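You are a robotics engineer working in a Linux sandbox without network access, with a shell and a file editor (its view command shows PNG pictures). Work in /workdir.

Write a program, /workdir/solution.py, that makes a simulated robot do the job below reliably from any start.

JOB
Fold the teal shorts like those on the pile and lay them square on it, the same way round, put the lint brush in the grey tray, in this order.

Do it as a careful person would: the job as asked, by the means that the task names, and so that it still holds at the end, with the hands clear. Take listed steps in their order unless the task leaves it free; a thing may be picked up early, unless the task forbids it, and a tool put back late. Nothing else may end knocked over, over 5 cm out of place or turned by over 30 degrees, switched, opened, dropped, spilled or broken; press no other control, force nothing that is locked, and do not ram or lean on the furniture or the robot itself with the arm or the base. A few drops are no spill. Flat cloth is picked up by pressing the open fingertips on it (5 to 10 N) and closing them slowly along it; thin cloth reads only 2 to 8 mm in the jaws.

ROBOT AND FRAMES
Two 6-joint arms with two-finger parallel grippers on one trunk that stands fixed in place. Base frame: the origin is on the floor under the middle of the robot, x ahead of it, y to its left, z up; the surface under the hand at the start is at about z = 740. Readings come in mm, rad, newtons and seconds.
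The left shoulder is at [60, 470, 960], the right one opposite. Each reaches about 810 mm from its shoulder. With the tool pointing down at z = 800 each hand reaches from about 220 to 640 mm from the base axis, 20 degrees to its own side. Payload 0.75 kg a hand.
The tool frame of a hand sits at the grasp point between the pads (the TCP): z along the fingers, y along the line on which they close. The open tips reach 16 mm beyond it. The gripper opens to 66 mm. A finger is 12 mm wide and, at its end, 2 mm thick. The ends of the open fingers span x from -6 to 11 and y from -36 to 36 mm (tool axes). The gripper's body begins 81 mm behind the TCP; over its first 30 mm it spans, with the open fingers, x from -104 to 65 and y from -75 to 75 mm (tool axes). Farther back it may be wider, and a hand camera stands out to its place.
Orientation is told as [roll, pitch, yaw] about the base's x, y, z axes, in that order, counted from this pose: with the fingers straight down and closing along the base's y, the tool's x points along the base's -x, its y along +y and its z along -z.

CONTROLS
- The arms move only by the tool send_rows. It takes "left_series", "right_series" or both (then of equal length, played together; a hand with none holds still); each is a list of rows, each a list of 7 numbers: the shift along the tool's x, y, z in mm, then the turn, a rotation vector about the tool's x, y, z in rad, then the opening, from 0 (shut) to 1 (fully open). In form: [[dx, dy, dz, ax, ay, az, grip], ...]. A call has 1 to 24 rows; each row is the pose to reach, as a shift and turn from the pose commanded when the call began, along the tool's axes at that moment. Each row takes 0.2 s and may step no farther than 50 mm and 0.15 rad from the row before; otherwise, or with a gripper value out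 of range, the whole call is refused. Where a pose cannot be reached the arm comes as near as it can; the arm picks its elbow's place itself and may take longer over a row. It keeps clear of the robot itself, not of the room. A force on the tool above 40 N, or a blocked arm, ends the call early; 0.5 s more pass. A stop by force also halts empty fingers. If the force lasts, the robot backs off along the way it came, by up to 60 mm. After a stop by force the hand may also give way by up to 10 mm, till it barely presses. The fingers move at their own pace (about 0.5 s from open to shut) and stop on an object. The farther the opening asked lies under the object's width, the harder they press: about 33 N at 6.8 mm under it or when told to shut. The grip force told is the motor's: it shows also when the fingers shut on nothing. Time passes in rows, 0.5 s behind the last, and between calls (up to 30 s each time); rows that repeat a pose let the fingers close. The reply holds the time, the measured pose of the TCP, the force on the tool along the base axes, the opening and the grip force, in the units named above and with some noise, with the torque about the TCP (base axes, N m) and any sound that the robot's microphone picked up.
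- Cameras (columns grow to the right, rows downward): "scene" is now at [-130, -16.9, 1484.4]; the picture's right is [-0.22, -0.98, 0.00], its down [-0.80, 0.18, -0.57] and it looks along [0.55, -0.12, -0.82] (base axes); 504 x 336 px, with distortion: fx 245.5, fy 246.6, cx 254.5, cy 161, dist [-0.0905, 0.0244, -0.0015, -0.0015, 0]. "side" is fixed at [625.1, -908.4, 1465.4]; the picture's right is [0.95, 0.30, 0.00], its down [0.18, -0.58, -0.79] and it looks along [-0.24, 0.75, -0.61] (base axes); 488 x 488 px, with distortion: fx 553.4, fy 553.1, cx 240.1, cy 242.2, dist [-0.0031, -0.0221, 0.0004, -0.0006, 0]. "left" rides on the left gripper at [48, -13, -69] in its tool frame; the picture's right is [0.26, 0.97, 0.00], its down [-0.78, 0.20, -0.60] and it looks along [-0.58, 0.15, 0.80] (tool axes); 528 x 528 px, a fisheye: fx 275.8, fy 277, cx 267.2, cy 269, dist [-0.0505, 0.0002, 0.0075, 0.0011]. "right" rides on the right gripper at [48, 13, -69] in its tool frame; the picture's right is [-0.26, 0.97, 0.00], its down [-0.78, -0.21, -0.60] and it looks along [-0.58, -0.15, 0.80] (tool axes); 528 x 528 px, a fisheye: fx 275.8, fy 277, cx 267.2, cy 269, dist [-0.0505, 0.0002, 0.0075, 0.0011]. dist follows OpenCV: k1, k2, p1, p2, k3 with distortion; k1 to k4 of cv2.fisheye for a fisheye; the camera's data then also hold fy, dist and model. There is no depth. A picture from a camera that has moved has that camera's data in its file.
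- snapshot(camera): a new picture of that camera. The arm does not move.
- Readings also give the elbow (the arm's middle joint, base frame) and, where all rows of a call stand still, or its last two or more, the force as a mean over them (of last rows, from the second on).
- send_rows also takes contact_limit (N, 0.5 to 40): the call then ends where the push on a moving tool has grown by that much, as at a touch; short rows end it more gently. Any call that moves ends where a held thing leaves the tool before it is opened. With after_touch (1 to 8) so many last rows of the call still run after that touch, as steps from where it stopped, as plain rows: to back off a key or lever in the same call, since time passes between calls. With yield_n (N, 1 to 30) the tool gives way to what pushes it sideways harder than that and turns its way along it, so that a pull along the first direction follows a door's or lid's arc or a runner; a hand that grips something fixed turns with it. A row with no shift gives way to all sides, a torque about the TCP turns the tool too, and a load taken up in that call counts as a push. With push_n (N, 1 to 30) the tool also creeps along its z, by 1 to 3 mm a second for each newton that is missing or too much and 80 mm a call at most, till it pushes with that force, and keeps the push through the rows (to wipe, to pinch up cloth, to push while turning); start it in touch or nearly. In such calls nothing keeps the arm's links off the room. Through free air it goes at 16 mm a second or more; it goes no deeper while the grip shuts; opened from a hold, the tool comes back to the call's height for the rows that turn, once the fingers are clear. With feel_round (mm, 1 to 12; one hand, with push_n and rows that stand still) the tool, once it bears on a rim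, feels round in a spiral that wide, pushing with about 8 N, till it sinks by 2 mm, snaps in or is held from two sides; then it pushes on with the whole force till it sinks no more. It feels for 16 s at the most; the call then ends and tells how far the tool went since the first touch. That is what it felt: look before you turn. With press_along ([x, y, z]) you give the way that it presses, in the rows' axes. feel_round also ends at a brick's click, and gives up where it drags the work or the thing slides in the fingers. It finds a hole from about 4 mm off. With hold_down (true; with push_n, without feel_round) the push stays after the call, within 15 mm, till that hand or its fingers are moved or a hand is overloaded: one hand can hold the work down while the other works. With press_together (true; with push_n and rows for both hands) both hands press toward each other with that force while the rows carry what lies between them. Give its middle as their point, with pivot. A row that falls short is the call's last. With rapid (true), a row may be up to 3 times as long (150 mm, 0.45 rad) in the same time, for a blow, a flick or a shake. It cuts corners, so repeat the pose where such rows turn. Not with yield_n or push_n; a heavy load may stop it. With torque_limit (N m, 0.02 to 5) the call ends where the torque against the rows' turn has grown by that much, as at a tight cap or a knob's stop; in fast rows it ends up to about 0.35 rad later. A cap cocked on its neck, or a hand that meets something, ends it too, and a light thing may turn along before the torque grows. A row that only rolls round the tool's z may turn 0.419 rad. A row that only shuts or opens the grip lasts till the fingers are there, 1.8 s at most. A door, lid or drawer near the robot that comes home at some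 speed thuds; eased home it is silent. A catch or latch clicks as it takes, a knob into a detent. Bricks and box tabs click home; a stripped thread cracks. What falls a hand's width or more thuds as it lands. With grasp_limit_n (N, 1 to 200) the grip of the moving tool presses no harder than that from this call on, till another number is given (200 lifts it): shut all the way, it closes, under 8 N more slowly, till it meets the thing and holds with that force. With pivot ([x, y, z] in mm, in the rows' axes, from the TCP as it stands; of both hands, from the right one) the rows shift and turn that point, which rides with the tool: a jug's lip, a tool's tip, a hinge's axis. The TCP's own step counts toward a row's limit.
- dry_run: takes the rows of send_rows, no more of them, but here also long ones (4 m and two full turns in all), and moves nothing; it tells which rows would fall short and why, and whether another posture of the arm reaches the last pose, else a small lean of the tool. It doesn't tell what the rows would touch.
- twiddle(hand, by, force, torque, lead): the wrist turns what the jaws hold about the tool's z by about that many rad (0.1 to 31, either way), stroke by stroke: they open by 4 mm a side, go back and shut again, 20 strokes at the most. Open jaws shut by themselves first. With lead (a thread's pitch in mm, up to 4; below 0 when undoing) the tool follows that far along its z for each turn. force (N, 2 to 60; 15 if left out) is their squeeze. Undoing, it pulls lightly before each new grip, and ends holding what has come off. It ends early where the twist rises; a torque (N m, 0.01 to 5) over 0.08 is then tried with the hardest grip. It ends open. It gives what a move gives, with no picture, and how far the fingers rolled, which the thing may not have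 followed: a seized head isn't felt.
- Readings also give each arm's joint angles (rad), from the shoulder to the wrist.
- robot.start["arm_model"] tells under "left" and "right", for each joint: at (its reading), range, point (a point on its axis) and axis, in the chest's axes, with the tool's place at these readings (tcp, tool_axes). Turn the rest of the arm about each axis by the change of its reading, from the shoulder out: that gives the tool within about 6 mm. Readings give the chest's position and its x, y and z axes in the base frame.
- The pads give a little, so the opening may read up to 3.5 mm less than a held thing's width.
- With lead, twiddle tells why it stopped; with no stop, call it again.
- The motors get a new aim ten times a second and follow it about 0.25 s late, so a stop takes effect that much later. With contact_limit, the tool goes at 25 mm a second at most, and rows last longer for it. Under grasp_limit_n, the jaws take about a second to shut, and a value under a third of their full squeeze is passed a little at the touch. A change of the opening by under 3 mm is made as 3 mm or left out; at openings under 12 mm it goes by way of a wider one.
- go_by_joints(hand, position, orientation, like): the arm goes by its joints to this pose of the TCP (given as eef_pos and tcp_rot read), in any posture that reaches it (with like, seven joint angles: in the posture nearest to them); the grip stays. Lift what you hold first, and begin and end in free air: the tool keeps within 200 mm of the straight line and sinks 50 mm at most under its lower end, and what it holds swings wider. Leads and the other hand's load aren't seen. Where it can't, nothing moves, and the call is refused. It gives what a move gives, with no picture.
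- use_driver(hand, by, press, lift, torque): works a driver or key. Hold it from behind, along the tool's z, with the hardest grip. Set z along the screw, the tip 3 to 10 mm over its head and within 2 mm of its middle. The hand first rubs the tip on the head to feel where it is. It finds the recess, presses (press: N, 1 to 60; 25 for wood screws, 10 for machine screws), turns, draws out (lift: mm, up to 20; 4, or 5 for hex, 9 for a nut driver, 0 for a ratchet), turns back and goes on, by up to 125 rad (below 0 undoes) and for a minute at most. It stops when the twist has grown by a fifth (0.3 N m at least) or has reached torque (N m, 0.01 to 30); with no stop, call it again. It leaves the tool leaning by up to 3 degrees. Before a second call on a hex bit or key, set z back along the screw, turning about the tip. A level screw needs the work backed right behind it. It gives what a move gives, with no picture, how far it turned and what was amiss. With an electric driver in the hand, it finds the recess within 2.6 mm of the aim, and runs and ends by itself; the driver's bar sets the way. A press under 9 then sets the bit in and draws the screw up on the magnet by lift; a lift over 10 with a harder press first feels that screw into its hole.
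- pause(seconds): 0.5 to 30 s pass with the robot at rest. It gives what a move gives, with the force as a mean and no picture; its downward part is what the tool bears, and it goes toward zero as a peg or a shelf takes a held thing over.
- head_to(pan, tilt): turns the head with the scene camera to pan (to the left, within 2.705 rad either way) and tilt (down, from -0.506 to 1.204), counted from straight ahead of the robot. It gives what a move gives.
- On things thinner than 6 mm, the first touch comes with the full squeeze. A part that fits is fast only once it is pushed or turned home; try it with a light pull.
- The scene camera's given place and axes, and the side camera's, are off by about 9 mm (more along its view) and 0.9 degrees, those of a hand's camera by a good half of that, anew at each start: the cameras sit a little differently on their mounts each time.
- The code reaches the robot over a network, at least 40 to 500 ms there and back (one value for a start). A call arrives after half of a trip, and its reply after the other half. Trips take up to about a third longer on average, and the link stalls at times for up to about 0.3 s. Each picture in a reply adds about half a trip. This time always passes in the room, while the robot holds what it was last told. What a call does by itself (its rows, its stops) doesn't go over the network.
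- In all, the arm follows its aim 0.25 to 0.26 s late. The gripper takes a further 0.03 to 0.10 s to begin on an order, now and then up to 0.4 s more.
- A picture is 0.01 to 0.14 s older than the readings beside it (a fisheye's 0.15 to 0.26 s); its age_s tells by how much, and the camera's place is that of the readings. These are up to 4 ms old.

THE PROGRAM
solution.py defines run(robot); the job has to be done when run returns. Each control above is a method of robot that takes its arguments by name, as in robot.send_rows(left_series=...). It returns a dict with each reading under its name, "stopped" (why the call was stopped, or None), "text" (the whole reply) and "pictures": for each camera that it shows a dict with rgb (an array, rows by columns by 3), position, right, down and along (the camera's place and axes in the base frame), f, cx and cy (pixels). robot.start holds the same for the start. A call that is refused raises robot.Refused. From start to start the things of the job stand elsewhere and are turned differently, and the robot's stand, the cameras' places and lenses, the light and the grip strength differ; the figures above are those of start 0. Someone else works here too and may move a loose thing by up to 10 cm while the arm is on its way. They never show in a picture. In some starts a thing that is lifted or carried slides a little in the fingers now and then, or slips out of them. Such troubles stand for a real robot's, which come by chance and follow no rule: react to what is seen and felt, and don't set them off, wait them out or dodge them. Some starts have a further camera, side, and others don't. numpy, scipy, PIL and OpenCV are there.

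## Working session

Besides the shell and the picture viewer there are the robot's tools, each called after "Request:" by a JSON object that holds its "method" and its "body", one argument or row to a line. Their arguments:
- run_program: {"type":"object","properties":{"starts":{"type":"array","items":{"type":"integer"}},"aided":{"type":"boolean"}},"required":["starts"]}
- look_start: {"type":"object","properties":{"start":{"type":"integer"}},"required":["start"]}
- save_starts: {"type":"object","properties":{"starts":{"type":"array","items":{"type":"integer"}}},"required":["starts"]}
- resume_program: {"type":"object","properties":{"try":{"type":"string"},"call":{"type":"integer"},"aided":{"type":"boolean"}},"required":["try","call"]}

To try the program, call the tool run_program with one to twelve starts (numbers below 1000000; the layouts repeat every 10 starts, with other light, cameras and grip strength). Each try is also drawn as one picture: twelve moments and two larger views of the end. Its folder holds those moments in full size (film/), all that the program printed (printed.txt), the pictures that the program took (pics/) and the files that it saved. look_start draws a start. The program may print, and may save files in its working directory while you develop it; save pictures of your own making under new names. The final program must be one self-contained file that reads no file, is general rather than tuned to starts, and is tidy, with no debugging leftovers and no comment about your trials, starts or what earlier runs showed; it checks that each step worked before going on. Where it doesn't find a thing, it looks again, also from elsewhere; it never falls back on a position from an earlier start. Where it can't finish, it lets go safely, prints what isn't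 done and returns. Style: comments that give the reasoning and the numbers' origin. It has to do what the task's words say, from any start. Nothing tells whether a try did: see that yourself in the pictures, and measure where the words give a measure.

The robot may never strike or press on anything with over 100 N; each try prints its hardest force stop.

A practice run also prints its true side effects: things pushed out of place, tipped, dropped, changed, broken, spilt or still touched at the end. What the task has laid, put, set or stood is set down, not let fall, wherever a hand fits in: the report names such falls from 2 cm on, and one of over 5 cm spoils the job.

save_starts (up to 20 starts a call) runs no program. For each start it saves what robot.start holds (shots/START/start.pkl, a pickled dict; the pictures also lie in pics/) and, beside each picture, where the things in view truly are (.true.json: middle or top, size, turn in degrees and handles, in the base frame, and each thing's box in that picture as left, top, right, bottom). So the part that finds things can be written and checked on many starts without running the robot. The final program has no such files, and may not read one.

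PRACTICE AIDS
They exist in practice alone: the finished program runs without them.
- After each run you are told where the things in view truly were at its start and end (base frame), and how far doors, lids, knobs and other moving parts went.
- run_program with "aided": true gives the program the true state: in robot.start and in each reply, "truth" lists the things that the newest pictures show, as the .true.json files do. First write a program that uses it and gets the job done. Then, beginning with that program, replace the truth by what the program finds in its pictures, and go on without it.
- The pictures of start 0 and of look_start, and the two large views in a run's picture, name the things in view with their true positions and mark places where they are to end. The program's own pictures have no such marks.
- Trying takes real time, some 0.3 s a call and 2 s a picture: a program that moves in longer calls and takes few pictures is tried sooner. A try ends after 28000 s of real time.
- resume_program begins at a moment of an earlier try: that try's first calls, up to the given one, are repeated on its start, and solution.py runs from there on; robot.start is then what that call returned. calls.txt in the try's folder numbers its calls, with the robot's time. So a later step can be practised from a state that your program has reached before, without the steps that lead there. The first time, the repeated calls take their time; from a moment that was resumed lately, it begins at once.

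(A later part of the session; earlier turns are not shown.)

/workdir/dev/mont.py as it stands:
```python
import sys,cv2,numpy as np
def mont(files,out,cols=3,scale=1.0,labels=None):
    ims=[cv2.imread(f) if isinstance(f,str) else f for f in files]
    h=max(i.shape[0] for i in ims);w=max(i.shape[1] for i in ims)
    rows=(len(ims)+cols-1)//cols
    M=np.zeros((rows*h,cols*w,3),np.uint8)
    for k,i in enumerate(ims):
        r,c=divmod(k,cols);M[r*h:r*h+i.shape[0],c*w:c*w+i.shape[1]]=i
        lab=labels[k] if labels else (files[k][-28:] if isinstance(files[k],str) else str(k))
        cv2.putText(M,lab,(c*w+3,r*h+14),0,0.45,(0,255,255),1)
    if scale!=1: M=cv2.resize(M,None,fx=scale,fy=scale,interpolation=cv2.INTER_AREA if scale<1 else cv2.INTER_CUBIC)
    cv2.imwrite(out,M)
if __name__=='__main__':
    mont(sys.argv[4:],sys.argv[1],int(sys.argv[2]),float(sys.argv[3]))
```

```bash
cd /workdir/dev; cat src/d_job.py; cat src/z_dev.py
```

```text
# ---------------------------------------------------------------- folding

HEM_GRIP = 460.0  # below the waistband: where the left hand takes the side seam
SIDE_GRIP = 265.0  # and where the right hand does
FOLD_BULGE = -3.0  # a fold uses up cloth, so a true one shows just right of the middle seam


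def on_cloth(shorts, below_waistband, left_of_seam, height=CLOTH):
    return vec(shorts.at((-below_waistband, left_of_seam)), height)


def pinch(rig, goals):
    """Pinch up flat cloth with these hands and lift it a little."""
    rig.hover(goals, 60)
    for _ in range(4):
        rig.press(goals, 6)
        rig.shut(goals)
        try:
            rig.shift(goals, 28 * UP, least_rows=3)
        except Stopped:
            pass  # the widths tell which hand is empty
        goals = {hand: goal for hand, goal in goals.items() if not rig.holds_cloth(hand)}
        if not goals:
            return
        rig.go({hand: Goal(opening=goal.opening) for hand, goal in goals.items()})
    raise GiveUp("the fingers get no hold of the cloth")


def reaching_over(tip, least=30):
    return Goal(tip, leaning("left", tip, FINGERS_DOWN, least))


def take_hem_corner(rig, shorts, tray):
    """The left hand lifts its corner. Returns the shorts' place and how far out it holds them."""
    # With the outer finger just off the cloth, no strip is left to turn over. That finger needs
    # 18 mm of room from the tray.
    grip = half_width(HEM_GRIP) - 3
    while grip > 280 and tray.gap(TRAY_HALF, on_cloth(shorts, HEM_GRIP, grip + 21)[:2]) < 18:
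        grip -= 2
    # Tilted inwards, the gripper's body keeps off the stand.
    pinch(rig, {"left": Goal(on_cloth(shorts, HEM_GRIP, grip), tool(shorts.yaw, -12), 42)})
    # Closing, the inner finger drags its cloth to the middle, or to the edge if that is nearer.
    held = min(grip, half_width(HEM_GRIP) - 20)
    for _ in range(3):
        # The left hand reaches 750 mm at table height. A pull brings the shorts about two
        # thirds of its length nearer.
        short = length(on_cloth(shorts, HEM_GRIP, -held)[:2] - SHOULDER["left"][:2]) - 750
        if short < 8:
            break
        rig.go({"left": Goal(vec(rig.tip("left")[:2], TABLE + 70))}, pace=20)
        rig.shift(["left"], vec(8, 1.3 * short + 5, 0), pace=15)
        view = rig.look()
        shorts = fit_right_half(view, find_shorts(view, OPEN_OUTLINE, 0.3) or shorts, (10, 5, 3, 2))
    return shorts, held


def take_side_seam(rig, shorts, edge):
    """The right hand comes in from the side, one finger under the lifted edge and one over it."""
    deepest = on_cloth(shorts, SIDE_GRIP, edge + 30, TABLE + 36)
    for direction in range(80, 0, -2):
        axes = spin((0, 0, direction)) @ spin((0, -50, 0)) @ tool(-90)
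        axes = axes if axes[0, 0] < 0 else axes @ spin((0, 0, 180))  # the camera on the far side
        if in_reach("right", deepest, axes):
            break
    # The lower fingertip passes 9 mm over the lower layer, which it must not rake along.
    height = CLOTH + 9 + OPEN / 2 * abs(axes[2, 1])
    rig.go({"right": [Goal(on_cloth(shorts, SIDE_GRIP, edge - 110, TABLE + 120), axes, OPEN),
                      Goal(on_cloth(shorts, SIDE_GRIP, edge - 80, height + 15))]})
    for depth in (30, 50, 70):
        rig.settle({"right": Goal(on_cloth(shorts, SIDE_GRIP, edge - 60, height), axes, OPEN)}, within=4)
        for along in (edge - 15, edge + depth):
            rig.go({"right": Goal(on_cloth(shorts, SIDE_GRIP, along, height), axes)}, pace=20)
        rig.go({"right": Goal(rig.tip("right") + (0, -5, 5), opening=0)}, least_rows=4)
        rig.shut(["right"])
        if rig.holds_cloth("right"):
            return
        rig.go({"right": Goal(opening=OPEN)})
    raise GiveUp("the right hand gets no hold of the side seam")


def check_hold(rig):
    if not all(rig.holds_cloth(hand) for hand in HANDS):
        raise GiveUp("the shorts slipped out of the fingers")


def fold_lengthwise(rig, shorts, tray):
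    """Left half onto right half.

    Only the left hand reaches the left side, and only the right hand the right end of the
    waistband. So the left one turns the half up by its hem corner, and the right one takes
    the side seam in the air.
    """
    rig.park(["right"])
    shorts, held = take_hem_corner(rig, shorts, tray)
    rig.go({"left": [reaching_over(on_cloth(shorts, HEM_GRIP - 15, held - 40, TABLE + 55), 0),
                     reaching_over(on_cloth(shorts, HEM_GRIP - 25, 100, TABLE + 75), 0),
                     reaching_over(on_cloth(shorts, HEM_GRIP - 10, -70, TABLE + 100))]}, pace=25)
    shorts = fit_right_half(rig.look(), shorts, (8, 4, 2))
    # The shorts are narrower at the second grip, and the edge there lags by as much.
    take_side_seam(rig, shorts, -55 + held - half_width(SIDE_GRIP))

    side = vec(-SIDE_GRIP, 25 - half_width(SIDE_GRIP))  # the fingers hold about 25 mm from the edge

    def carry(hem_short, side_short, hem_height, side_height):
        rig.go({"left": reaching_over(on_cloth(shorts, HEM_GRIP, hem_short - held, TABLE + hem_height)),
                "right": Goal(vec(shorts.at(side + (0, side_short)), TABLE + side_height))}, pace=20)
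        check_hold(rig)

    carry(140, 140, 100, 90)
    carry(55, 55, 80, 70)
    carry(20, 30, 45, 34)
    side[1] += 30
    for _ in range(3):
        # The upper layer mirrors the lower one in the fold. So its edge is short by twice the
        # fold's offset, and a slant of the fold shifts it along by twice the slant times the width.
        offsets = fit_fold(rig.look(), shorts)
        if offsets is None:
            break
        offsets -= FOLD_BULGE
        slant = (offsets[1] - offsets[0]) / INSEAM[-1, 0]
        step = vec(np.clip(0.6 * 2 * slant * half_width(SIDE_GRIP), -12, 12), -0.8 * 2 * offsets.mean())
        if length(step) < 4:
            break
        side = shorts.local(rig.tip("right")[:2]) + np.clip(step, -35, 15)
        carry(0, 0, 35, 24)
    rig.go({"left": Goal(opening=36), "right": Goal(opening=16)})
    rig.go({"left": [Goal(rig.tip("left") + by) for by in ((0, -10, 25), (0, 20, 90))],
            "right": [Goal(rig.tip("right") + by) for by in ((0, -35, 20), (0, -60, 80))]}, pace=15)
    rig.park()


# ---------------------------------------------------------------- bringing shorts and pile together

GRIPS = (-24.0, -256.0)  # left of the middle seam: where the two hands hold the crease
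HANG = CREASE - 22  # the cloth that hangs below the fingertips; the rest is between the fingers


def plan_meeting(pile, shorts, brush, tray):
    """The nearest place for the pile that both hands reach, and a place for the shorts beside it."""
    pile_edge, tray_edge = trace(box(PILE_HALF))[0], trace(box(TRAY_HALF))[0]
    brush_edge = brush.at(trace(box(BRUSH_HALF))[0])
    shorts_edge = trace(FOLDED_OUTLINE)[0]
    brush_room = min(20, pile.gap(PILE_HALF, brush_edge) - 2)
    # The shorts go left as far as the tray and the right hand's reach allow.
    beside = shorts
    for y in np.arange(shorts.xy[1], 300, 5):
        if tray.gap(TRAY_HALF, Frame((shorts.xy[0], y), 0).at(shorts_edge)) < 18:
            break
        beside = Frame((shorts.xy[0], y), 0)
    places = [Frame((x, y), yaw) for x in range(420, 660, 10) for y in range(-400, -80, 10) for yaw in range(-10, 31, 5)]
    for place in sorted(places, key=lambda p: length(p.xy - pile.xy) + 4 * abs(p.yaw - pile.yaw)):
        far, near = place.at([(PILE_HALF[0] + 15, PILE_HALF[1] + GRIPS[0]), (-PILE_HALF[0], PILE_HALF[1] + GRIPS[0])])
        # 715 mm is the left hand's reach at the height from which the shorts hang free.
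        if (length(far - SHOULDER["left"][:2]) < 715 and near[0] > STAND_X + 95
                and place.gap(PILE_HALF, beside.at(shorts_edge)) > 25
                and all(pile.towards(place, part).gap(PILE_HALF, brush_edge) > brush_room
                        for part in np.linspace(0.2, 1, 5))):
            while place.gap(PILE_HALF, beside.at(shorts_edge - (0, 5))) > 45 and beside.xy[1] > shorts.xy[1]:
                beside = Frame(beside.xy - (0, 5), 0)
            return place, beside
    return None


def drag(rig, hand, thing, target, spot, height, yaw):
    """Slide a flat thing by pressing on a spot of it; the two fingertips also turn it."""
    start, end, turn = vec(thing.at(spot), height), vec(target.at(spot), height), target.yaw - thing.yaw
    tilt = least_tilt(hand, (start, yaw), (end, yaw + turn))
    goal = {hand: Goal(start, tool(yaw, tilt), OPEN)}
    rig.hover(goal, 70)
    rig.press(goal, 5)
    end[2] = rig.tip(hand)[2]
    rig.settle({hand: Goal(end, tool(yaw + turn, tilt))}, within=4, pace=10, push=5)
    rig.park([hand])


def slide_shorts(rig, shorts, target):
    # Pulled at its left edge and level with its centre of mass, the piece stays flat and straight.
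    if length(target.xy - shorts.xy) > 10:
        drag(rig, "left", shorts, target, (-255, -45), CLOTH + 3, -90)


def slide_pile(rig, pile, target, top, within):
    """Slide the pile till it is within so many mm of the target, at its middle and its corners."""
    for _ in range(5):
        way = target.xy - pile.xy
        if length(way) < within and abs(target.yaw - pile.yaw) < within / 3:
            break
        # Pulled ahead of its middle it follows like a cart; a small shift is made at the middle.
        spot = pile.local(pile.xy + way * min(0.5, 50 / max(length(way), 1)))
        drag(rig, "right", pile, target, spot, top, heading((pile.xy + target.xy) / 2 - SHOULDER["right"][:2]))
        expected = target.xy
        pile = search(rig, "the pile", lambda view: find_pile(view, top, expected))
    return pile


def lay_on_pile(rig, shorts, offsets, pile):
    """Lift the shorts at the crease, so that they fold as they hang, and lay them out on the pile."""
    extra = max(0.0, offsets.max())  # the piece is this much wider than those on the pile
    sides = dict(zip(HANDS, (1, -1)))
    spots = {hand: on_cloth(shorts, CREASE, across, CLOTH + 3) for hand, across in zip(HANDS, GRIPS + np.array([offsets[1], 0]))}
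    pinch(rig, {hand: Goal(spots[hand], level_tips(hand, spots[hand], shorts.yaw - 90 * sides[hand]), 46)
                for hand in HANDS})
    held = {hand: shorts.local(rig.tip(hand)[:2])[1] for hand in HANDS}
    crease = Frame(shorts.at((-CREASE, 0)), shorts.yaw)

    def carry(stages, pace):
        """Each stage: the frame of the crease at the middle seam, its height and both hands' lean."""
        goals = {hand: [] for hand in HANDS}
        for frame, height, leans in stages:
            for hand, lean in zip(HANDS, leans):
                tip = vec(frame.at((0, held[hand])), height)
                goals[hand].append(Goal(tip, leaning(hand, tip, tool(frame.yaw - 90 * sides[hand]), lean)))
        rig.go(goals, pace=pace)
        check_hold(rig)

    def over(back):
        return Frame(pile.at((PILE_HALF[0] - back, PILE_HALF[1] - extra / 2)), pile.yaw)

    free = PILE_TOP + HANG + 30
    carry([(crease, TABLE + 160, (10, 10)), (crease.towards(over(-15), 0.1), free, (25, 25))], 25)
    carry([(crease.towards(over(-15), 0.55), free + 5, (35, 25)), (over(-15), free - 5, (45, 25))], 20)
    # The waistband touches down just beyond the far edge. Coming back and down at 45 degrees lays
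    # the cloth without slack, with the legs under it, and the last pull draws it into place.
    carry([(over(back), PILE_TOP + height, (40, 20)) for back, height in ((-15, HANG + 10), (15, HANG - 10), (115, 160))], 15)
    carry([(over(back), PILE_TOP + height, (35, 10)) for back, height in ((195, 80), (245, 30))], 15)
    for _ in range(2):
        carry([(over(HANG + 2), PILE_TOP + 16, (35, 10))], 15)
    rig.go(dict.fromkeys(HANDS, Goal(opening=36)))
    rig.shift(HANDS, vec(vec(-25, 0) @ pile.axes, 70), pace=20)
    rig.park()


# ---------------------------------------------------------------- the brush

HANDOVER = Frame((340, 0), 180)  # both hands reach this with their fingers straight down
ASIDE = Frame((290, -540), -90)  # in front of the right arm, out of the pile's way


def brush_goals(hand, places):
    """Hand poses for the brush at each (place, floor), all with the same grip on its handle."""
    tips = [vec(place.at((BRUSH_NECK, 0)), floor + 5) for place, floor in places]
    yaws = places[0][0].yaw + np.array([wrap(place.yaw - places[0][0].yaw) for place, _ in places])
    # Of the two ways to hold it, the one that twists the wrist less from the line of the arm.
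    lines = np.array([heading(tip - SHOULDER[hand]) for tip in tips])
    yaws += min(range(-360, 361, 180), key=lambda flip: np.abs(yaws + flip - lines).max())
    leans = [(roll, tilt) for roll in range(-20, 21, 2) for tilt in range(-40, 41, 2)]
    for roll, tilt in sorted(leans, key=lambda lean: 2 * abs(lean[0]) + abs(lean[1])):
        axes = [tool(yaw, tilt) @ spin((roll, 0, 0)) for yaw in yaws]
        if all(in_reach(hand, tip + 45 * UP, a) and (tip + BODY @ a.T)[:, 0].min() > STAND_X for tip, a in zip(tips, axes)):
            return [Goal(tip, a, 50) for tip, a in zip(tips, axes)]
    return None


def lies_in(tray, brush):
    return tray.gap(TRAY_HALF, brush.at(BRUSH_HALF * (0.9, 0))) < 0 and tray.gap(TRAY_HALF, brush.at(BRUSH_HALF * (-0.9, 0))) < 0


def carry_brush(rig, hand, brush, target, floor):
    """Take the brush by its handle and set it down at the target."""
    for _ in range(3):  # it may be moved while the hand is on its way, so look again from close by
        goals = brush_goals(hand, [(brush, TABLE), (target, floor)])
        if goals is None:
            raise GiveUp("the brush is out of reach")
        rig.hover({hand: goals[0]}, 130)
        rig.hover({hand: goals[0]}, 70)
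        seen = find_brush(rig.look(hand))
        if seen is None:
            return
        moved, brush = length(seen.xy - brush.xy) > 12, seen
        if not moved:
            break
    take, put = brush_goals(hand, [(brush, TABLE), (target, floor)]) or goals
    rig.settle({hand: take._replace(tip=take.tip + 30 * UP)})
    rig.settle({hand: take}, pace=15)
    rig.shut([hand])
    if 10 < rig.width(hand) < 26:  # the handle is 18 mm wide
        # 45 mm clears the tray's rim by a finger's width.
        rig.go({hand: [Goal(take.tip + 45 * UP), Goal(put.tip + 41 * UP, put.axes)]}, pace=20)
        if floor != TABLE:
            tray = find_tray(rig.look(), TRAY_RIM - 14, target.xy)
            if tray is not None and length(tray.xy - target.xy) > 12:
                turn = wrap(tray.yaw - target.yaw, 180)
                put = Goal(vec(Frame(tray.xy, target.yaw + turn).at((BRUSH_NECK, 0)), put.tip[2]), spin((0, 0, turn)) @ put.axes)
        rig.settle({hand: Goal(put.tip + 41 * UP, put.axes)}, pace=20)
        rig.settle({hand: Goal(put.tip, put.axes)}, pace=10)
    rig.go({hand: Goal(opening=36)}, least_rows=2)
    rig.shift([hand], 60 * UP, pace=20)


def move_brush(rig, hand, brush, target, floor):
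    """One attempt; the caller looks at what came of it."""
    try:
        carry_brush(rig, hand, brush, target, floor)
    except Stopped:
        let_go(rig)
    rig.park([hand])


def put_brush_in_tray(rig):
    """Go by where the brush lies now, till it lies in the tray; that also mends a slip."""
    for _ in range(8):
        brush = search(rig, "the brush", find_brush)
        tray = search(rig, "the tray", lambda view: find_tray(view, TRAY_RIM - 14))
        if lies_in(tray, brush):
            return
        hand = "left" if tray.xy[1] > 0 else "right"
        target, floor = Frame(tray.xy, brush.yaw + wrap(tray.yaw - brush.yaw, 180)), TRAY_FLOOR
        if length(brush.xy - SHOULDER[hand][:2]) > 620:
            hand = "right" if hand == "left" else "left"
            target, floor = HANDOVER, TABLE
        move_brush(rig, hand, brush, target, floor)
    raise GiveUp("the brush does not come to lie in the tray")


# ---------------------------------------------------------------- the job

def let_go(rig):
    """Lower whatever is still held till it is near the table, open and withdraw."""
    for hand in HANDS:
        try:
            if rig.opening[hand] == 0 and rig.holds_cloth(hand):
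                rig.go({hand: Goal(vec(rig.tip(hand)[:2], min(rig.tip(hand)[2], PILE_TOP + 20)))}, pace=15)
        except Stopped:
            pass
    rig.go({hand: Goal(opening=max(36, rig.opening[hand])) for hand in HANDS})
    rig.park()


def fold_and_stack(rig):
    shorts = calibrate(rig)
    rig.park()
    tray = search(rig, "the tray", lambda view: find_tray(view, TRAY_RIM - 14))
    fold_lengthwise(rig, shorts, tray)

    shorts, _ = search(rig, "the folded shorts", find_folded_shorts)
    home = search(rig, "the pile", lambda view: find_pile(view, near=(550, -450)))
    tray = search(rig, "the tray", lambda view: find_tray(view, TRAY_RIM - 14))
    for _ in range(4):
        brush = search(rig, "the brush", find_brush)
        plan = plan_meeting(home, shorts, brush, tray)
        if plan:
            break
        move_brush(rig, "right", brush, ASIDE, TABLE)
    else:
        raise GiveUp("there is no room to bring the pile within reach of both hands")
    meeting, beside = plan
    slide_shorts(rig, shorts, beside)
    pile = slide_pile(rig, home, meeting, PILE_TOP, 15)
    shorts, offsets = search(rig, "the folded shorts", find_folded_shorts)
    lay_on_pile(rig, shorts, offsets, pile)
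    top = PILE_TOP + 14
    pile = search(rig, "the pile", lambda view: find_pile(view, top, meeting.xy))
    slide_pile(rig, pile, home, top, 10)


def run(robot):
    rig = Rig(robot)
    try:
        fold_and_stack(rig)
    except GiveUp as trouble:
        print(f"Not done: the shorts are not on the pile ({trouble}).")
        let_go(rig)
    try:
        put_brush_in_tray(rig)
    except GiveUp as trouble:
        print(f"Not done: the brush is not in the tray ({trouble}).")
        let_go(rig)


# ================= DEV ONLY =================
import builtins, pickle, traceback, time
np.set_printoptions(precision=1,suppress=True,linewidth=220)
def log(*a): builtins.print(*a,file=open('log.txt','a'))
DEV={'shots':[],'rig':None,'truth':{},'step':''}
def fmt(x):
    if isinstance(x,Frame): return f'F({x.xy[0]:.0f},{x.xy[1]:.0f},{x.yaw:.1f})'
    if isinstance(x,(tuple,list)): return '('+','.join(map(fmt,x))+')'
    if isinstance(x,(np.ndarray,)): return str(x)
    if isinstance(x,(float,int)): return f'{x:.1f}'
    if isinstance(x,str) or x is None: return str(x)
    return ''
def truth_line(T):
    o=[]
    for t in T:
        if t['name']=='teal shorts': o.append(f"SH {np.int32(t['own_corners']).tolist()} n{np.int32(t['neck']).tolist()} top{t['top_z']:.0f}".replace(', ',','))
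        if t['name']=='folded teal shorts': o.append(f"P({t['centre'][0]:.0f},{t['centre'][1]:.0f},{t['yaw']+90:.0f})")
        if t['name']=='lint brush': o.append(f"B({t['centre'][0]:.0f},{t['centre'][1]:.0f},{t['centre'][2]:.0f},{t['yaw']:.0f},t{t['tilt']})")
        if t['name']=='grey tray': o.append(f"T({t['centre'][0]:.0f},{t['centre'][1]:.0f},{t['yaw']+90:.0f})")
    return ' '.join(o)
class Spy:
    def __init__(s,r): s.r=r
    def __getattr__(s,n): return getattr(s.r,n)
    def snapshot(s,camera):
        o=s.r.snapshot(camera=camera);rig=DEV['rig']
        DEV['shots'].append((camera,{k:v for k,v in o['pictures'][camera].items() if k!='rgb'},{**{k:v for k,v in rig.reply.items() if k not in('pictures','text')},'truth':o.get('truth'),'step':DEV['step'],'errors':rig.errors,'head_errors':rig.head_errors}))
        pickle.dump(DEV['shots'],open('shots.pkl','wb'))
        l=truth_line(o.get('truth') or [])
        if camera=='scene' and l!=DEV.get('last'): log('   #%d'%(len(DEV['shots'])-1),l);DEV['last']=l
        return o
_init=Rig.__init__
def _i(s,robot): _init(s,Spy(robot));DEV['rig']=s
Rig.__init__=_i
_send=Rig.send
def _s(s,paths,push):
    try: _send(s,paths,push)
    finally:
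        L=s.reply
        for h,p in paths.items(): log(f"      [{L['t']:.1f}]",h[0],len(p)-1,'P' if push else '',s.tip(h),'e',s.tip(h)-p[-1].tip,'F',vec(L[h+'_contact_force']),'w',L[h+'_width'],L[h+'_finger_force'],(L['stopped'] or '')[:90])
Rig.send=_s
def side():
    if 'side' in DEV['rig'].robot.start['pictures']: DEV['rig'].robot.snapshot('side')
def _wrap(name,pics=0):
    f=globals()[name]
    def g(*a,**k):
        old=DEV['step'];quiet=name.startswith(('fi','plan'))
        if not quiet: DEV['step']=name;log('>',name,*map(fmt,a))
        try: r=f(*a,**k)
        except Exception as e: log('!',name,repr(e));raise
        else:
            log('<',name,fmt(r))
            if pics: side()
            if pics>1: DEV['rig'].look()
            return r
        finally: DEV['step']=old
    globals()[name]=g
for n in 'calibrate fit_right_half fit_fold find_pile find_brush find_tray plan_meeting pinch take_hem_corner slide_pile drag put_brush_in_tray carry_brush let_go'.split(): _wrap(n)
for n in 'take_side_seam fold_lengthwise lay_on_pile slide_shorts'.split(): _wrap(n,2)
_hold=check_hold
def check_hold(rig):
    if DEV['step']=='lay_on_pile': side();rig.look()
    _hold(rig)
_run=run
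def run(robot):
    t=time.time()
    try: _run(robot)
    except Exception: log(traceback.format_exc());raise
    rig=DEV['rig'];p=[q for q in DEV['shots'] if q[0]=='scene'][-1][2]['truth']
    pile=find_pile(rig.look(),PILE_TOP+14,near=(550,-450))
    if pile:
        tip=vec(pile.at((-30,0)),1000);rig.go({'right':Goal(tip,leaning('right',tip,tool(pile.yaw),0))});rig.look('right');rig.park()
    log('END',time.time()-t)
```

```bash
cd /workdir; ls; ls tries 2>/dev/null | tail -30; cat dev/an.py; cat dev/lay.py; cat dev/mock.py
```

```text
__pycache__
dev
pics
runs
shots
solution.py
start0
import pickle,glob,sys,time
from PIL import Image
exec(open('/workdir/dev/final.py').read())
np.set_printoptions(precision=0,suppress=True,linewidth=220)
from lay import LAY
from mont import mont
class Try:
    def __init__(t,run,s):
        t.s=s;t.d=f'/workdir/runs/{run}_start{s}';t.sh=pickle.load(open(t.d+'/shots.pkl','rb'));t.fs=[f for f in sorted(glob.glob(t.d+'/pics/*.png')) if '/000_' not in f]
        t.log=open(t.d+'/log.txt').read().splitlines();l=[x for x in t.log if x.startswith('< calibrate')]
        if l:
            e=eval(l[0].split('F')[1]);t.E=Frame(e[:2],e[2]);xh,y0=LAY[s%10][:2];t.T=Frame((xh+480,y0),0)
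    def idx(t,step,cam='scene'): return [i for i,q in enumerate(t.sh) if q[0]==cam and q[2]['step']==step]
    def view(t,i):
        c,p,r=t.sh[i];v=View({**p,'rgb':np.array(Image.open(t.fs[i]))})
        if c=='scene': return true_head_view(v,r['head_errors'])
        if c=='side': return v
        return Reading(r,c,pickle.load(open(f'/workdir/shots/{t.s%10}/start.pkl','rb'))['arm_model'][c]).true_view(v,r['errors'][c])
    def truth(t,i,name):
        for j in range(i,-1,-1):
            c=[q for q in t.sh[j][2]['truth'] or [] if q['name']==name]
            if c: return max(c,key=lambda q:q['centre'][2])
    def corners(t,i): q=t.truth(i,'teal shorts');return np.array(q['own_corners']+[q['neck']]),q['top_z']
    def pile(t,i): q=t.truth(i,'folded teal shorts');return Frame(q['centre'][:2],q['yaw']+90)
    def mine(t,F): return Frame(t.E.at(t.T.local(F.xy)),F.yaw+t.E.yaw)
    def half(t,i):
        C=t.corners(i)[0][[1,2],:2];a=heading(C[1]-C[0])-heading((479,119));F=Frame((0,0),a);return Frame(C.mean(0)-F.at((-240.5,-257.5)),a)
    def crop(t,i,F,z,half=(220,220),k=1):
        g=-np.moveaxis(np.mgrid[-half[0]:half[0]:1/k,-half[1]:half[1]:1/k],0,-1);v=t.view(i);P=F.at(g)
        im=v.colours(v.project(np.dstack([P,np.full(P.shape[:2],z)])));return np.ascontiguousarray(np.uint8(np.clip(np.moveaxis(im,0,-1)*1.2,0,255)))
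LAY={0:(265,-40,(584,-539,-80),(282,-457,-87),(545,351,-80)),1:(215,110,(531,-381,-85),(264,-344,-124),(380,541,-61)),2:(215,10,(470,-484,-81),(245,-437,-101),(333,407,-78)),3:(265,60,(614,-459,-80),(298,-362,-84),(609,457,-57)),4:(215,110,(569,-413,-80),(282,-419,-90),(467,529,-90)),5:(265,60,(638,-439,-78),(354,-441,-128),(560,508,-60)),6:(215,60,(500,-438,-95),(250,-435,-86),(540,489,-68)),7:(265,110,(625,-402,-88),(387,-326,-112),(441,556,-104)),8:(215,110,(577,-376,-99),(285,-400,-69),(408,530,-116)),9:(215,10,(572,-498,-78),(284,-496,-77),(377,450,-90))}
import pickle,sys
exec(open('final.py').read())
from lay import LAY
class Mock:
    def __init__(s,k):
        s.start=pickle.load(open(f'../shots/{k}/start.pkl','rb'));s.r={a:b for a,b in s.start.items()};s.n=0;s.t=0
    def head_to(s,**k): return dict(s.r)
    def pause(s,**k): return dict(s.r)
    def snapshot(s,camera): return s.start
    def send_rows(s,**k):
        s.n+=1
        for h in HANDS:
            rows=k.get(h+'_series')
            if not rows: continue
            rows=np.array(rows);assert len(rows)<=24
            d=np.diff(np.vstack([np.zeros(7),rows]),axis=0);assert np.linalg.norm(d[:,:3],axis=1).max()<=50,d
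            rs=Rotation.from_rotvec(np.vstack([np.zeros(3),rows[:,3:6]]));assert (rs[:-1].inv()*rs[1:]).magnitude().max()<.15
            R=Rotation.from_euler('xyz',s.r[h+'_tcp_rot']).as_matrix()@FINGERS_DOWN
            for row in rows:
                p=vec(s.r[h+'_eef_pos'])+R@row[:3];Q=R@Rotation.from_rotvec(row[3:6]).as_matrix();tip=p+16*Q[:,2]
                w=length(tip-216*Q[:,2]-SHOULDER[h]);x=(tip+BODY@Q.T)[:,0].min();z=(tip+BODY@Q.T)[:,2].min()
                if w>598 or x<168 or z<755: BAD[sys._getframe(3).f_code.co_name+'/'+sys._getframe(4).f_code.co_name+h[0]]=(int(w),int(x),int(z))
            s.r[h+'_eef_pos']=p;s.r[h+'_tcp_rot']=Rotation.from_matrix(Q@FINGERS_DOWN).as_euler('xyz');s.r[h+'_width']=max(18 if W.get('b') else 2,66*rows[-1,6]);s.r[h+'_finger_force']=20
        s.t+=.2*len(k.get("left_series") or k["right_series"])+.8
        return dict(s.r)
for k,(xh,y0,p,b,t) in LAY.items():
    BAD={};W=dict(sh=Frame((xh+480,y0),0),p=Frame(p[:2],p[2]+90),B=Frame(b[:2],b[2]))
    calibrate=lambda rig:W['sh']
    def find_shorts(*a):
        W['sh']=Frame(W['sh'].xy+((-45,80) if k==0 else (-15,25)),0);return W['sh']
    fit_right_half=lambda v,g,r:g;fit_fold=lambda v,s:vec(5,3);find_folded_shorts=lambda v:(W['sh'],vec(0,0));find_pile=lambda *a,**k:W['p']
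    find_brush=lambda v:W['B'];find_tray=lambda *a:Frame(t[:2],t[2]+90)
    if k==0: _d,_c=drag,carry_brush
    def drag(rig,h,th,ta,*a): _d(rig,h,th,ta,*a);W['sh' if h=='left' else 'p']=ta
    def carry_brush(rig,h,b,t,f): W['b']=1;_c(rig,h,b,t,f);W['B']=t
    m=Mock(k);run(m);print(k,m.n,int(m.t),BAD)
```

```bash
cd /workdir; ls runs | tail -30; ls runs/014_start0; grep -v '^      \[' runs/014_start0/log.txt | cut -c1-220; tail -5 runs/014_start0/calls.txt; wc -l runs/014_start0/calls.txt
```

```text
010_start9
011_start0
011_start1
011_start10
011_start11
011_start2
011_start3
011_start4
011_start5
011_start6
011_start7
011_start8
011_start9
012_start2
013_start0
013_start1
013_start2
013_start3
013_start4
013_start5
014_start0
014_start1
014_start2
014_start3
014_start4
014_start5
014_start6
014_start7
014_start8
014_start9
calls.txt
film
film.png
log.txt
pics
printed.txt
shots.pkl
solution.py
> calibrate 
   #0 SH [[265,277,746],[265,-357,746],[744,-239,747],[744,154,751]] n[745,-40,742] top758 B(282,-457,751,-87,t0) P(584,-539,10) P(577,-535,7) T(545,351,10)
< calibrate F(746,-36,0.3)
< find_tray F(550,356,9.0)
> fold_lengthwise  F(746,-36,0.3) F(550,356,9.0)
> take_hem_corner  F(746,-36,0.3) F(550,356,9.0)
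> pinch  
< pinch None
   #13 SH [[281,381,825],[208,-261,741],[675,-164,745],[705,222,750]] n[690,32,742] top825 B(282,-457,751,-87,t0) T(544,353,9) P(584,-539,10) P(577,-535,7)
< fit_right_half F(685,43,-2.1)
< take_hem_corner (F(685,43,-2.1),294.7)
   #14 SH [[217,7,835],[207,-261,740],[675,-164,745],[688,49,754]] n[690,33,742] top838 B(282,-457,751,-87,t0) P(584,-539,10) P(577,-535,7)
< fit_right_half F(684,45,-1.6)
> take_side_seam  F(684,45,-1.6) -42.9
< take_side_seam None
   #16 SH [[218,5,836],[207,-261,740],[675,-164,745],[688,49,754]] n[690,33,742] top839 B(282,-457,751,-87,t0) T(544,353,9)
   #17 SH [[201,-202,799],[206,-261,740],[675,-164,744],[677,-144,756]] n[689,33,748] top816 B(282,-457,751,-87,t0) P(577,-535,7) P(584,-539,10)
< fit_fold [-4.9  1.4]
   #18 SH [[199,-202,799],[203,-261,739],[676,-164,744],[678,-144,756]] n[689,33,748] top806 B(282,-457,751,-87,t0) P(577,-535,7) P(584,-539,10)
< fit_fold [-4.9  0.4]
   #19 SH [[200,-202,799],[204,-261,740],[676,-164,744],[678,-144,756]] n[689,33,748] top802 B(282,-457,751,-87,t0) P(577,-535,7) P(584,-539,10)
< fit_fold [-4.7  0.5]
< fold_lengthwise None
   #21 SH [[208,-253,751],[203,-261,737],[676,-164,744],[678,-145,755]] n[689,33,748] top766 B(282,-457,751,-87,t0) P(584,-539,10) P(577,-535,7) T(544,353,9)
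< fit_right_half F(694,52,-0.9)
< fit_fold [-12.3  -3.3]
< find_pile F(587,-537,10.3)
< find_tray F(547,356,9.0)
< find_brush F(288,-455,-84.2)
< plan_meeting (F(450,-230,20.0),F(694,267,0.0))
> slide_shorts  F(694,52,-0.9) F(694,267,0.0)
> drag  left F(694,52,-0.9) F(694,267,0.0) (-255.0,-45.0) 745.5 -90.0
< drag None
< slide_shorts None
   #27 SH [[206,-40,753],[201,-49,737],[670,45,745],[672,65,756]] n[687,242,746] top765 B(282,-457,751,-87,t0) P(584,-539,10) P(577,-535,7) T(544,353,9)
> slide_pile  F(587,-537,10.3) F(450,-230,20.0) 772.0 15.0
> drag  right F(587,-537,10.3) F(450,-230,20.0) [-12.   48.5] 772.0 10.7
< drag None
   #28 SH [[206,-40,753],[201,-49,737],[670,45,745],[672,65,756]] n[687,242,746] top765 B(282,-457,751,-87,t0) T(544,353,9)
< find_pile F(452,-238,15.2)
< slide_pile F(452,-238,15.2)
< fit_right_half F(690,261,-1.0)
< fit_fold [-9.2  1.2]
> lay_on_pile  F(690,261,-1.0) [-9.2  1.2] F(452,-238,15.2)
> pinch  
< pinch None
   #31 SH [[393,-59,873],[403,-86,869],[447,22,793],[470,32,816]] n[482,206,807] top1076 B(282,-457,751,-87,t0) P(449,-237,15) T(544,353,9) P(443,-235,12)
   #33 SH [[612,-339,881],[617,-368,880],[641,-248,802],[654,-223,829]] n[630,-61,825] top1083 B(282,-457,751,-87,t0) P(449,-237,15) P(443,-235,12)
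   #35 SH [[536,-361,773],[559,-381,748],[629,-243,741],[638,-224,754]] n[567,-57,741] top952 B(282,-457,751,-87,t0) P(449,-237,15) P(443,-235,12)
   #37 SH [[533,-360,773],[562,-380,755],[617,-248,759],[602,-237,791]] n[562,-60,782] top839 B(282,-457,751,-87,t0) P(449,-237,15) P(443,-235,12)
   #39 SH [[532,-361,774],[554,-385,762],[607,-252,771],[588,-241,794]] n[548,-64,783] top813 B(282,-457,751,-87,t0) P(449,-237,14) P(443,-235,12)
   #41 SH [[532,-361,774],[553,-385,762],[606,-252,772],[586,-241,794]] n[546,-64,783] top811 B(282,-457,751,-87,t0) P(448,-237,15) P(443,-235,12)
< lay_on_pile None
   #43 SH [[532,-361,774],[553,-385,763],[606,-252,772],[587,-241,792]] n[546,-63,781] top805 B(282,-457,751,-87,t0) T(544,353,9)
< find_pile F(454,-240,15.0)
> slide_pile  F(454,-240,15.0) F(587,-537,10.3) 786.0 10.0
> drag  right F(454,-240,15.0) F(587,-537,10.3) [  8.  -49.4] 786.0 10.1
< drag None
   #45 SH [[533,-361,773],[549,-383,753],[615,-305,741],[621,-354,743]] n[612,-168,778] top837 B(282,-457,751,-87,t0) T(544,353,9)
< find_pile None
< find_pile None
< find_pile None
< find_pile None
! slide_pile GiveUp('cannot see the pile')
> let_go 
< let_go None
> put_brush_in_tray 
< find_brush F(288,-455,-83.8)
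< find_tray F(547,356,9.0)
> carry_brush  right F(288,-455,-83.8) F(340,0,180.0) 740.0
< find_brush F(285,-454,-86.3)
< carry_brush None
   #52 SH [[533,-361,773],[549,-383,753],[616,-306,741],[622,-354,743]] n[613,-168,777] top834 B(342,-6,751,-180,t0) T(544,353,9)
< find_brush F(338,-5,-178.5)
< find_tray F(547,356,9.0)
> carry_brush  left F(338,-5,-178.5) F(547,356,-171.0) 744.0
< find_brush F(339,-7,-180.0)
< carry_brush None
   #55 SH [[533,-361,773],[549,-383,753],[616,-306,741],[622,-354,743]] n[613,-168,777] top834 B(347,83,751,-180,t0) T(544,353,9)
< find_brush F(343,85,-179.1)
< find_tray F(547,356,9.0)
> carry_brush  left F(343,85,-179.1) F(547,356,-171.0) 744.0
< find_brush F(342,83,-179.8)
   #58 SH [[533,-361,773],[549,-383,753],[616,-306,741],[622,-354,743]] n[613,-168,777] top834 B(542,356,793,-171,t2) T(544,353,9)
< find_tray F(547,359,9.0)
< carry_brush None
   #59 SH [[533,-361,773],[549,-383,753],[616,-306,741],[622,-354,743]] n[613,-168,777] top834 B(554,355,755,-171,t0) T(544,353,9)
< find_brush None
< find_brush None
< find_brush None
< find_brush None
! put_brush_in_tray GiveUp('cannot see the brush')
> let_go 
< let_go None
< find_pile None
END 1411.9293985366821
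211 318.5 s head_to
212 318.8 s snapshot
213 319.9 s send_rows
214 321.2 s send_rows
215 321.5 s snapshot
215 runs/014_start0/calls.txt
```

```bash
cd /workdir; grep -n -A22 '> carry_brush  left F(338' runs/014_start0/log.txt | cut -c1-200; cat runs/014_start0/printed.txt | tail -20; cat dev/mont.py; sed -n 100,135p runs/014_start0/calls.txt | tr '\n' ';'
```

```text
215:> carry_brush  left F(338,-5,-178.5) F(547,356,-171.0) 744.0
216-      [263.4] l 14  [337.1   5.2 868.4] e [19.4 10.5 -6.6] F [-7.7 13.1 -1.2] w 50.0 0.0 
217-      [264.6] l 2  [318.6  -7.  822.2] e [ 0.8 -1.7  7.2] F [ 1.7 -1.4  3.1] w 50.0 0.1 
218-< find_brush F(339,-7,-180.0)
219-      [267.5] l 2  [316.3  -7.  775.9] e [-2.7  0.   0.9] F [ 0.2 -1.   3. ] w 50.0 0.1 
220-      [268.7] l 2  [316.3  -4.7 770. ] e [-2.7  2.3 -5. ] F [-5.3  9.3  1.5] w 50.0 0.0 
221-      [269.9] l 2  [318.3  -5.2 772. ] e [-0.7  1.8 -3. ] F [-3.1  6.2  1. ] w 50.0 0.1 
222-      [271.2] l 2  [320.1  -7.9 746.9] e [ 1.1 -0.9  1.9] F [-2.   4.6  1.4] w 50.0 0.2 
223-      [272.4] l 1  [320.5  -8.5 746.8] e [ 0.4 -0.6 -0.1] F [-1.5  1.7  3.4] w 0.0 25.6 
224-      [273.8] l 2  [320.4  -8.5 746.6] e [-0.  -0.  -0.2] F [-0.9  1.2  1.1] w 36.0 0.0 
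225-      [275.2] l 3  [318.   -4.1 788.6] e [ -2.5   4.4 -18. ] F [-0.1 -0.2 -5.3] w 36.0 0.1 
226-< carry_brush None
227-      [279.2] l 16  [ 270.5  584.3 1005.9] e [-19.5  -3.2  -4.1] F [-5.  -2.3 -3. ] w 66.1 0.1 
228-   #55 SH [[533,-361,773],[549,-383,753],[616,-306,741],[622,-354,743]] n[613,-168,777] top834 B(347,83,751,-180,t0) T(544,353,9)
229-< find_brush F(343,85,-179.1)
230-< find_tray F(547,356,9.0)
231-> carry_brush  left F(343,85,-179.1) F(547,356,-171.0) 744.0
232-      [283.9] l 12  [331.1  94.4 872. ] e [ 8.   9.5 -3. ] F [-4.5  7.1 -1.2] w 51.1 0.0 
233-      [285.1] l 2  [324.2  81.4 819. ] e [ 1.1 -3.5  4. ] F [ 0.8 -1.3  2.9] w 51.1 0.3 
234-< find_brush F(342,83,-179.8)
235-      [288.0] l 2  [320.5  82.1 773. ] e [-1.8 -0.6 -2. ] F [-2.3  2.3  2. ] w 51.1 0.1 
236-      [289.2] l 2  [320.8  84.4 772.2] e [-1.5  1.6 -2.8] F [-5.7  8.2  1.9] w 51.1 0.0 
237-      [290.4] l 2  [323.8  84.4 773.7] e [ 1.5  1.6 -1.3] F [-2.8  4.7 -0.2] w 51.1 0.1 
Not done: the shorts are not on the pile (cannot see the pile).
Not done: the brush is not in the tray (cannot see the brush).
import sys,cv2,numpy as np
def mont(files,out,cols=3,scale=1.0,labels=None):
    ims=[cv2.imread(f) if isinstance(f,str) else f for f in files]
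    h=max(i.shape[0] for i in ims);w=max(i.shape[1] for i in ims)
    rows=(len(ims)+cols-1)//cols
    M=np.zeros((rows*h,cols*w,3),np.uint8)
    for k,i in enumerate(ims):
        r,c=divmod(k,cols);M[r*h:r*h+i.shape[0],c*w:c*w+i.shape[1]]=i
        lab=labels[k] if labels else (files[k][-28:] if isinstance(files[k],str) else str(k))
        cv2.putText(M,lab,(c*w+3,r*h+14),0,0.45,(0,255,255),1)
    if scale!=1: M=cv2.resize(M,None,fx=scale,fy=scale,interpolation=cv2.INTER_AREA if scale<1 else cv2.INTER_CUBIC)
    cv2.imwrite(out,M)
if __name__=='__main__':
    mont(sys.argv[4:],sys.argv[1],int(sys.argv[2]),float(sys.argv[3]))
100 152.2 s send_rows;101 153.8 s send_rows;102 155.4 s send_rows;103 157.8 s send_rows;104 159.2 s send_rows;105 162.8 s send_rows;106 163.0 s snapshot;107 163.4 s snapshot;108 168.0 s send_rows;109 168.2 s snapshot;110 168.7 s snapshot;111 172.4 s send_rows;112 172.7 s snapshot;113 173.1 s snapshot;114 176.7 s send_rows;115 176.9 s snapshot;116 177.4 s snapshot;117 179.1 s send_rows;118 179.4 s snapshot;119 179.8 s snapshot;120 181.0 s send_rows;121 181.2 s snapshot;122 181.7 s snapshot;123 183.0 s send_rows;124 184.6 s send_rows;125 189.0 s send_rows;126 189.3 s snapshot;127 189.7 s snapshot;128 190.2 s snapshot;129 193.2 s send_rows;130 194.3 s send_rows;131 195.5 s send_rows;132 196.7 s send_rows;133 198.1 s send_rows;134 199.7 s send_rows;135 201.3 s send_rows;
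```

View /workdir/runs/014_start4/film.png

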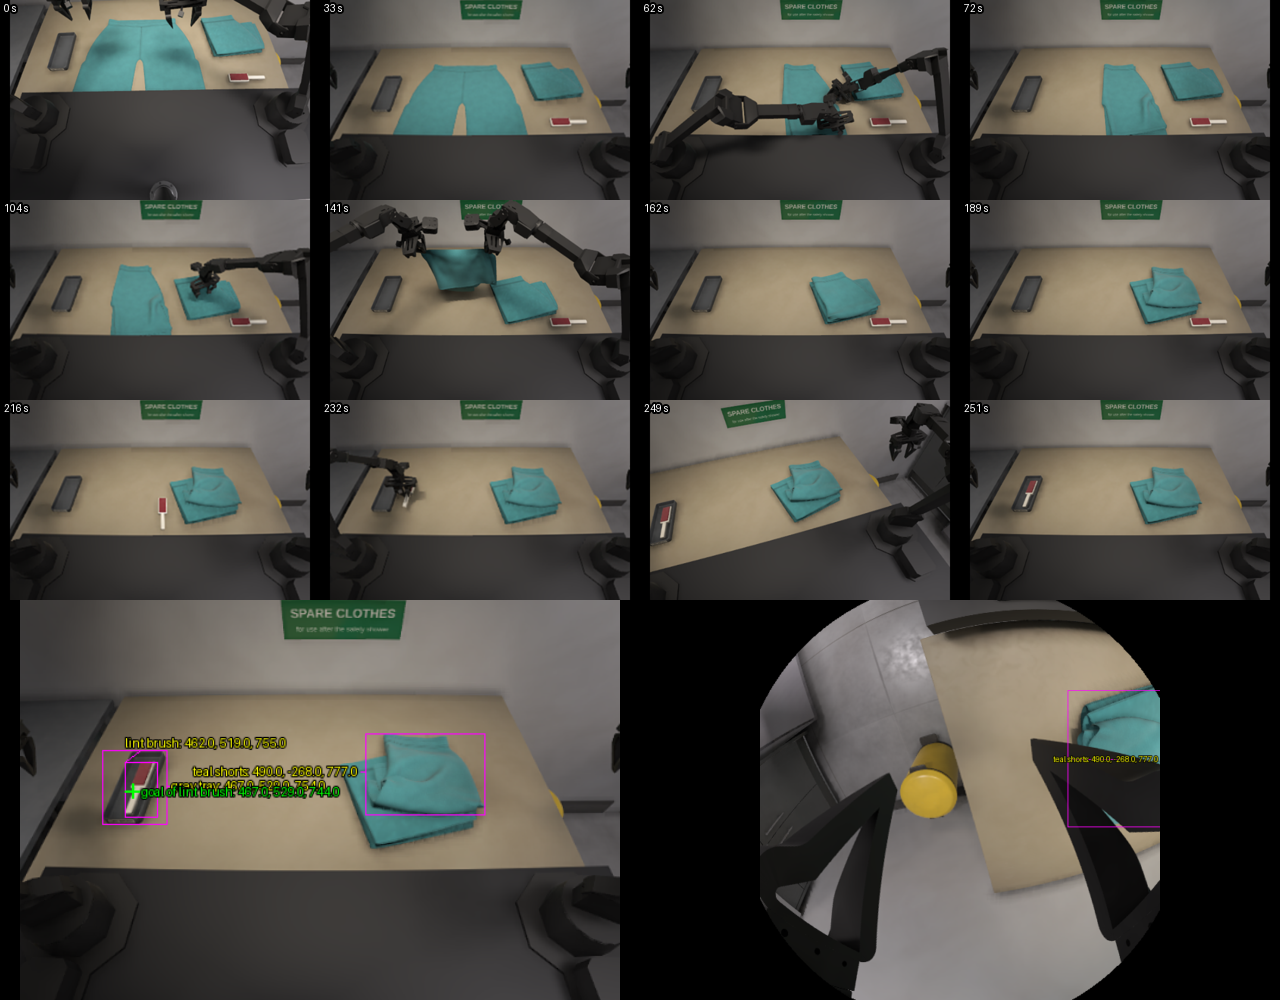

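```bash
cd /workdir/dev; cat t8.py; python3 t8.py 2>&1 | tail -50
```

```text
from an import *
for s in range(10):
    t=Try('014',s);I=t.idx('fold_lengthwise');print('--',s,[l[2:] for l in t.log if l.startswith('< fit_fold')][:-1])
    for i in I[1:]:
        C,top=t.corners(i);F=t.half(i);L=F.local(C[:,:2]);print('   ',i,'hem',L[0]-L[1],'waist',L[3]-L[2],'neck',L[4],'z',C[[0,3,4],2],top)
-- 0 ['fit_fold [-4.9  1.4]', 'fit_fold [-4.9  0.4]', 'fit_fold [-4.7  0.5]', 'fit_fold [-12.3  -3.3]']
    17 hem [-7. 59.] waist [ 1. 20.] neck [-2. -2.] z [799. 756. 748.] 816.0
    18 hem [-6. 59.] waist [ 1. 20.] neck [-1. -2.] z [799. 756. 748.] 806.0
    19 hem [-6. 59.] waist [ 1. 20.] neck [-2. -2.] z [799. 756. 748.] 802.0
    21 hem [5. 8.] waist [ 1. 19.] neck [-1. -2.] z [751. 755. 748.] 766.0
-- 1 ['fit_fold [ 3.4 -3.1]', 'fit_fold [ 2.4 -4.8]', 'fit_fold [  3.9 -15.5]', 'fit_fold [ 1.9 -9.2]']
    16 hem [11. 46.] waist [-6. 21.] neck [-3. -0.] z [791. 757. 747.] 807.0
    17 hem [10. 45.] waist [-6. 21.] neck [-4. -0.] z [789. 757. 748.] 801.0
    18 hem [16. 29.] waist [-6. 21.] neck [-8.  0.] z [779. 757. 749.] 796.0
    20 hem [17.  9.] waist [-6. 21.] neck [-7.  0.] z [752. 757. 747.] 766.0
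-- 2 ['fit_fold [2.2 6.2]', 'fit_fold [2.  1.2]', 'fit_fold [ 1.2 -1.9]', 'fit_fold [ 3.2 -1.2]']
    17 hem [-2. 70.] waist [-12.  34.] neck [-5. -0.] z [782. 761. 745.] 801.0
    18 hem [ 2. 64.] waist [-11.  33.] neck [-5. -1.] z [788. 761. 745.] 802.0
    19 hem [ 2. 64.] waist [-11.  32.] neck [-6. -0.] z [785. 762. 745.] 800.0
    21 hem [ 0. 47.] waist [-12.  29.] neck [-5. -0.] z [759. 763. 744.] 771.0
-- 3 ['fit_fold [ 3.6 -0.7]', 'fit_fold [ 1.7 -5.9]', 'fit_fold [-5.9 -9.6]', 'fit_fold [-7.  -8.5]']
    16 hem [ 4. 57.] waist [ 7. 32.] neck [-2. -0.] z [787. 754. 743.] 817.0
    17 hem [ 4. 34.] waist [ 8. 31.] neck [-3.  0.] z [779. 754. 744.] 798.0
    18 hem [-3. 34.] waist [ 6. 22.] neck [-3.  1.] z [775. 755. 747.] 792.0
    20 hem [ 8. -0.] waist [ 3. 16.] neck [-3. -0.] z [757. 756. 748.] 765.0
-- 4 ['fit_fold [-6.6 -4.3]', 'fit_fold [-7.6 -7.7]', 'fit_fold [-7.7 -7.6]', 'fit_fold [-13.9  -8.5]']
    16 hem [ 7. 46.] waist [-2. 14.] neck [-2. -3.] z [784. 755. 752.] 821.0
    17 hem [ 7. 27.] waist [-1. 14.] neck [-2. -3.] z [774. 755. 753.] 795.0
    18 hem [ 7. 26.] waist [-1. 14.] neck [-2. -3.] z [774. 755. 753.] 796.0
    20 hem [42.  2.] waist [-1. 14.] neck [-2. -3.] z [755. 755. 752.] 773.0
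-- 5 ['fit_fold [-16.6 -14.3]', 'fit_fold [-17.  -18.2]', 'fit_fold [-17.2 -18. ]', 'fit_fold [ -6.4 -13.8]']
    16 hem [13. 48.] waist [ 7. 13.] neck [-3. -4.] z [776. 756. 752.] 823.0
    17 hem [15. 29.] waist [ 7. 13.] neck [-3. -4.] z [767. 756. 752.] 797.0
    18 hem [15. 30.] waist [ 6. 12.] neck [-3. -4.] z [766. 756. 752.] 797.0
    20 hem [36. -3.] waist [ 6. 11.] neck [-2. -4.] z [758. 756. 751.] 767.0
-- 6 ['fit_fold [-10.1  -8.5]', 'fit_fold [-10.1  -8.1]', 'fit_fold [-9.8 -8.1]', 'fit_fold [-13.1 -10.6]']
    16 hem [ 7. 51.] waist [-3.  8.] neck [-3. -5.] z [785. 756. 754.] 818.0
    17 hem [ 6. 50.] waist [-3.  8.] neck [-3. -5.] z [784. 756. 754.] 807.0
    18 hem [ 6. 50.] waist [-3.  9.] neck [-2. -4.] z [784. 756. 753.] 804.0
    20 hem [30.  4.] waist [-3.  9.] neck [-2. -4.] z [757. 756. 753.] 765.0
-- 7 ['fit_fold [-18.6 -13.8]', 'fit_fold [-18.  -15.4]', 'fit_fold [-18.3 -15.1]', 'fit_fold [-10.  -13.2]']
    16 hem [ 9. 47.] waist [-3.  0.] neck [ -3. -10.] z [782. 755. 758.] 827.0
    17 hem [11. 28.] waist [-3.  1.] neck [ -3. -10.] z [772. 755. 758.] 801.0
    18 hem [13. 28.] waist [-3.  0.] neck [ -3. -10.] z [772. 755. 758.] 803.0
    20 hem [ 37. -10.] waist [-4. -1.] neck [ -2. -10.] z [759. 755. 757.] 769.0
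-- 8 ['fit_fold [14.3 11.3]', 'fit_fold [8.6 8.2]', 'fit_fold [6.8 1. ]', 'fit_fold [-6.9 -6.4]']
    16 hem [ 2. 56.] waist [ 9. 55.] neck [-1.  0.] z [788. 753. 742.] 807.0
    17 hem [-1. 55.] waist [10. 44.] neck [-2.  0.] z [788. 753. 742.] 798.0
    18 hem [-3. 55.] waist [10. 36.] neck [-2.  0.] z [788. 754. 743.] 795.0
    20 hem [ 8. 10.] waist [ 7. 28.] neck [-1.  0.] z [756. 754. 744.] 765.0
-- 9 ['fit_fold [-9.5 -0.9]', 'fit_fold [-9.5 -1.2]', 'fit_fold [-9.4 -1.3]', 'fit_fold [-15.5  -2.8]']
    17 hem [-5. 63.] waist [-4. 17.] neck [-3. -3.] z [791. 756. 749.] 831.0
    18 hem [-5. 60.] waist [-3. 17.] neck [-3. -3.] z [790. 756. 750.] 819.0
    19 hem [-3. 61.] waist [-4. 18.] neck [-2. -3.] z [790. 756. 749.] 813.0
    21 hem [15. 15.] waist [-4. 18.] neck [-1. -3.] z [763. 756. 749.] 765.0
```

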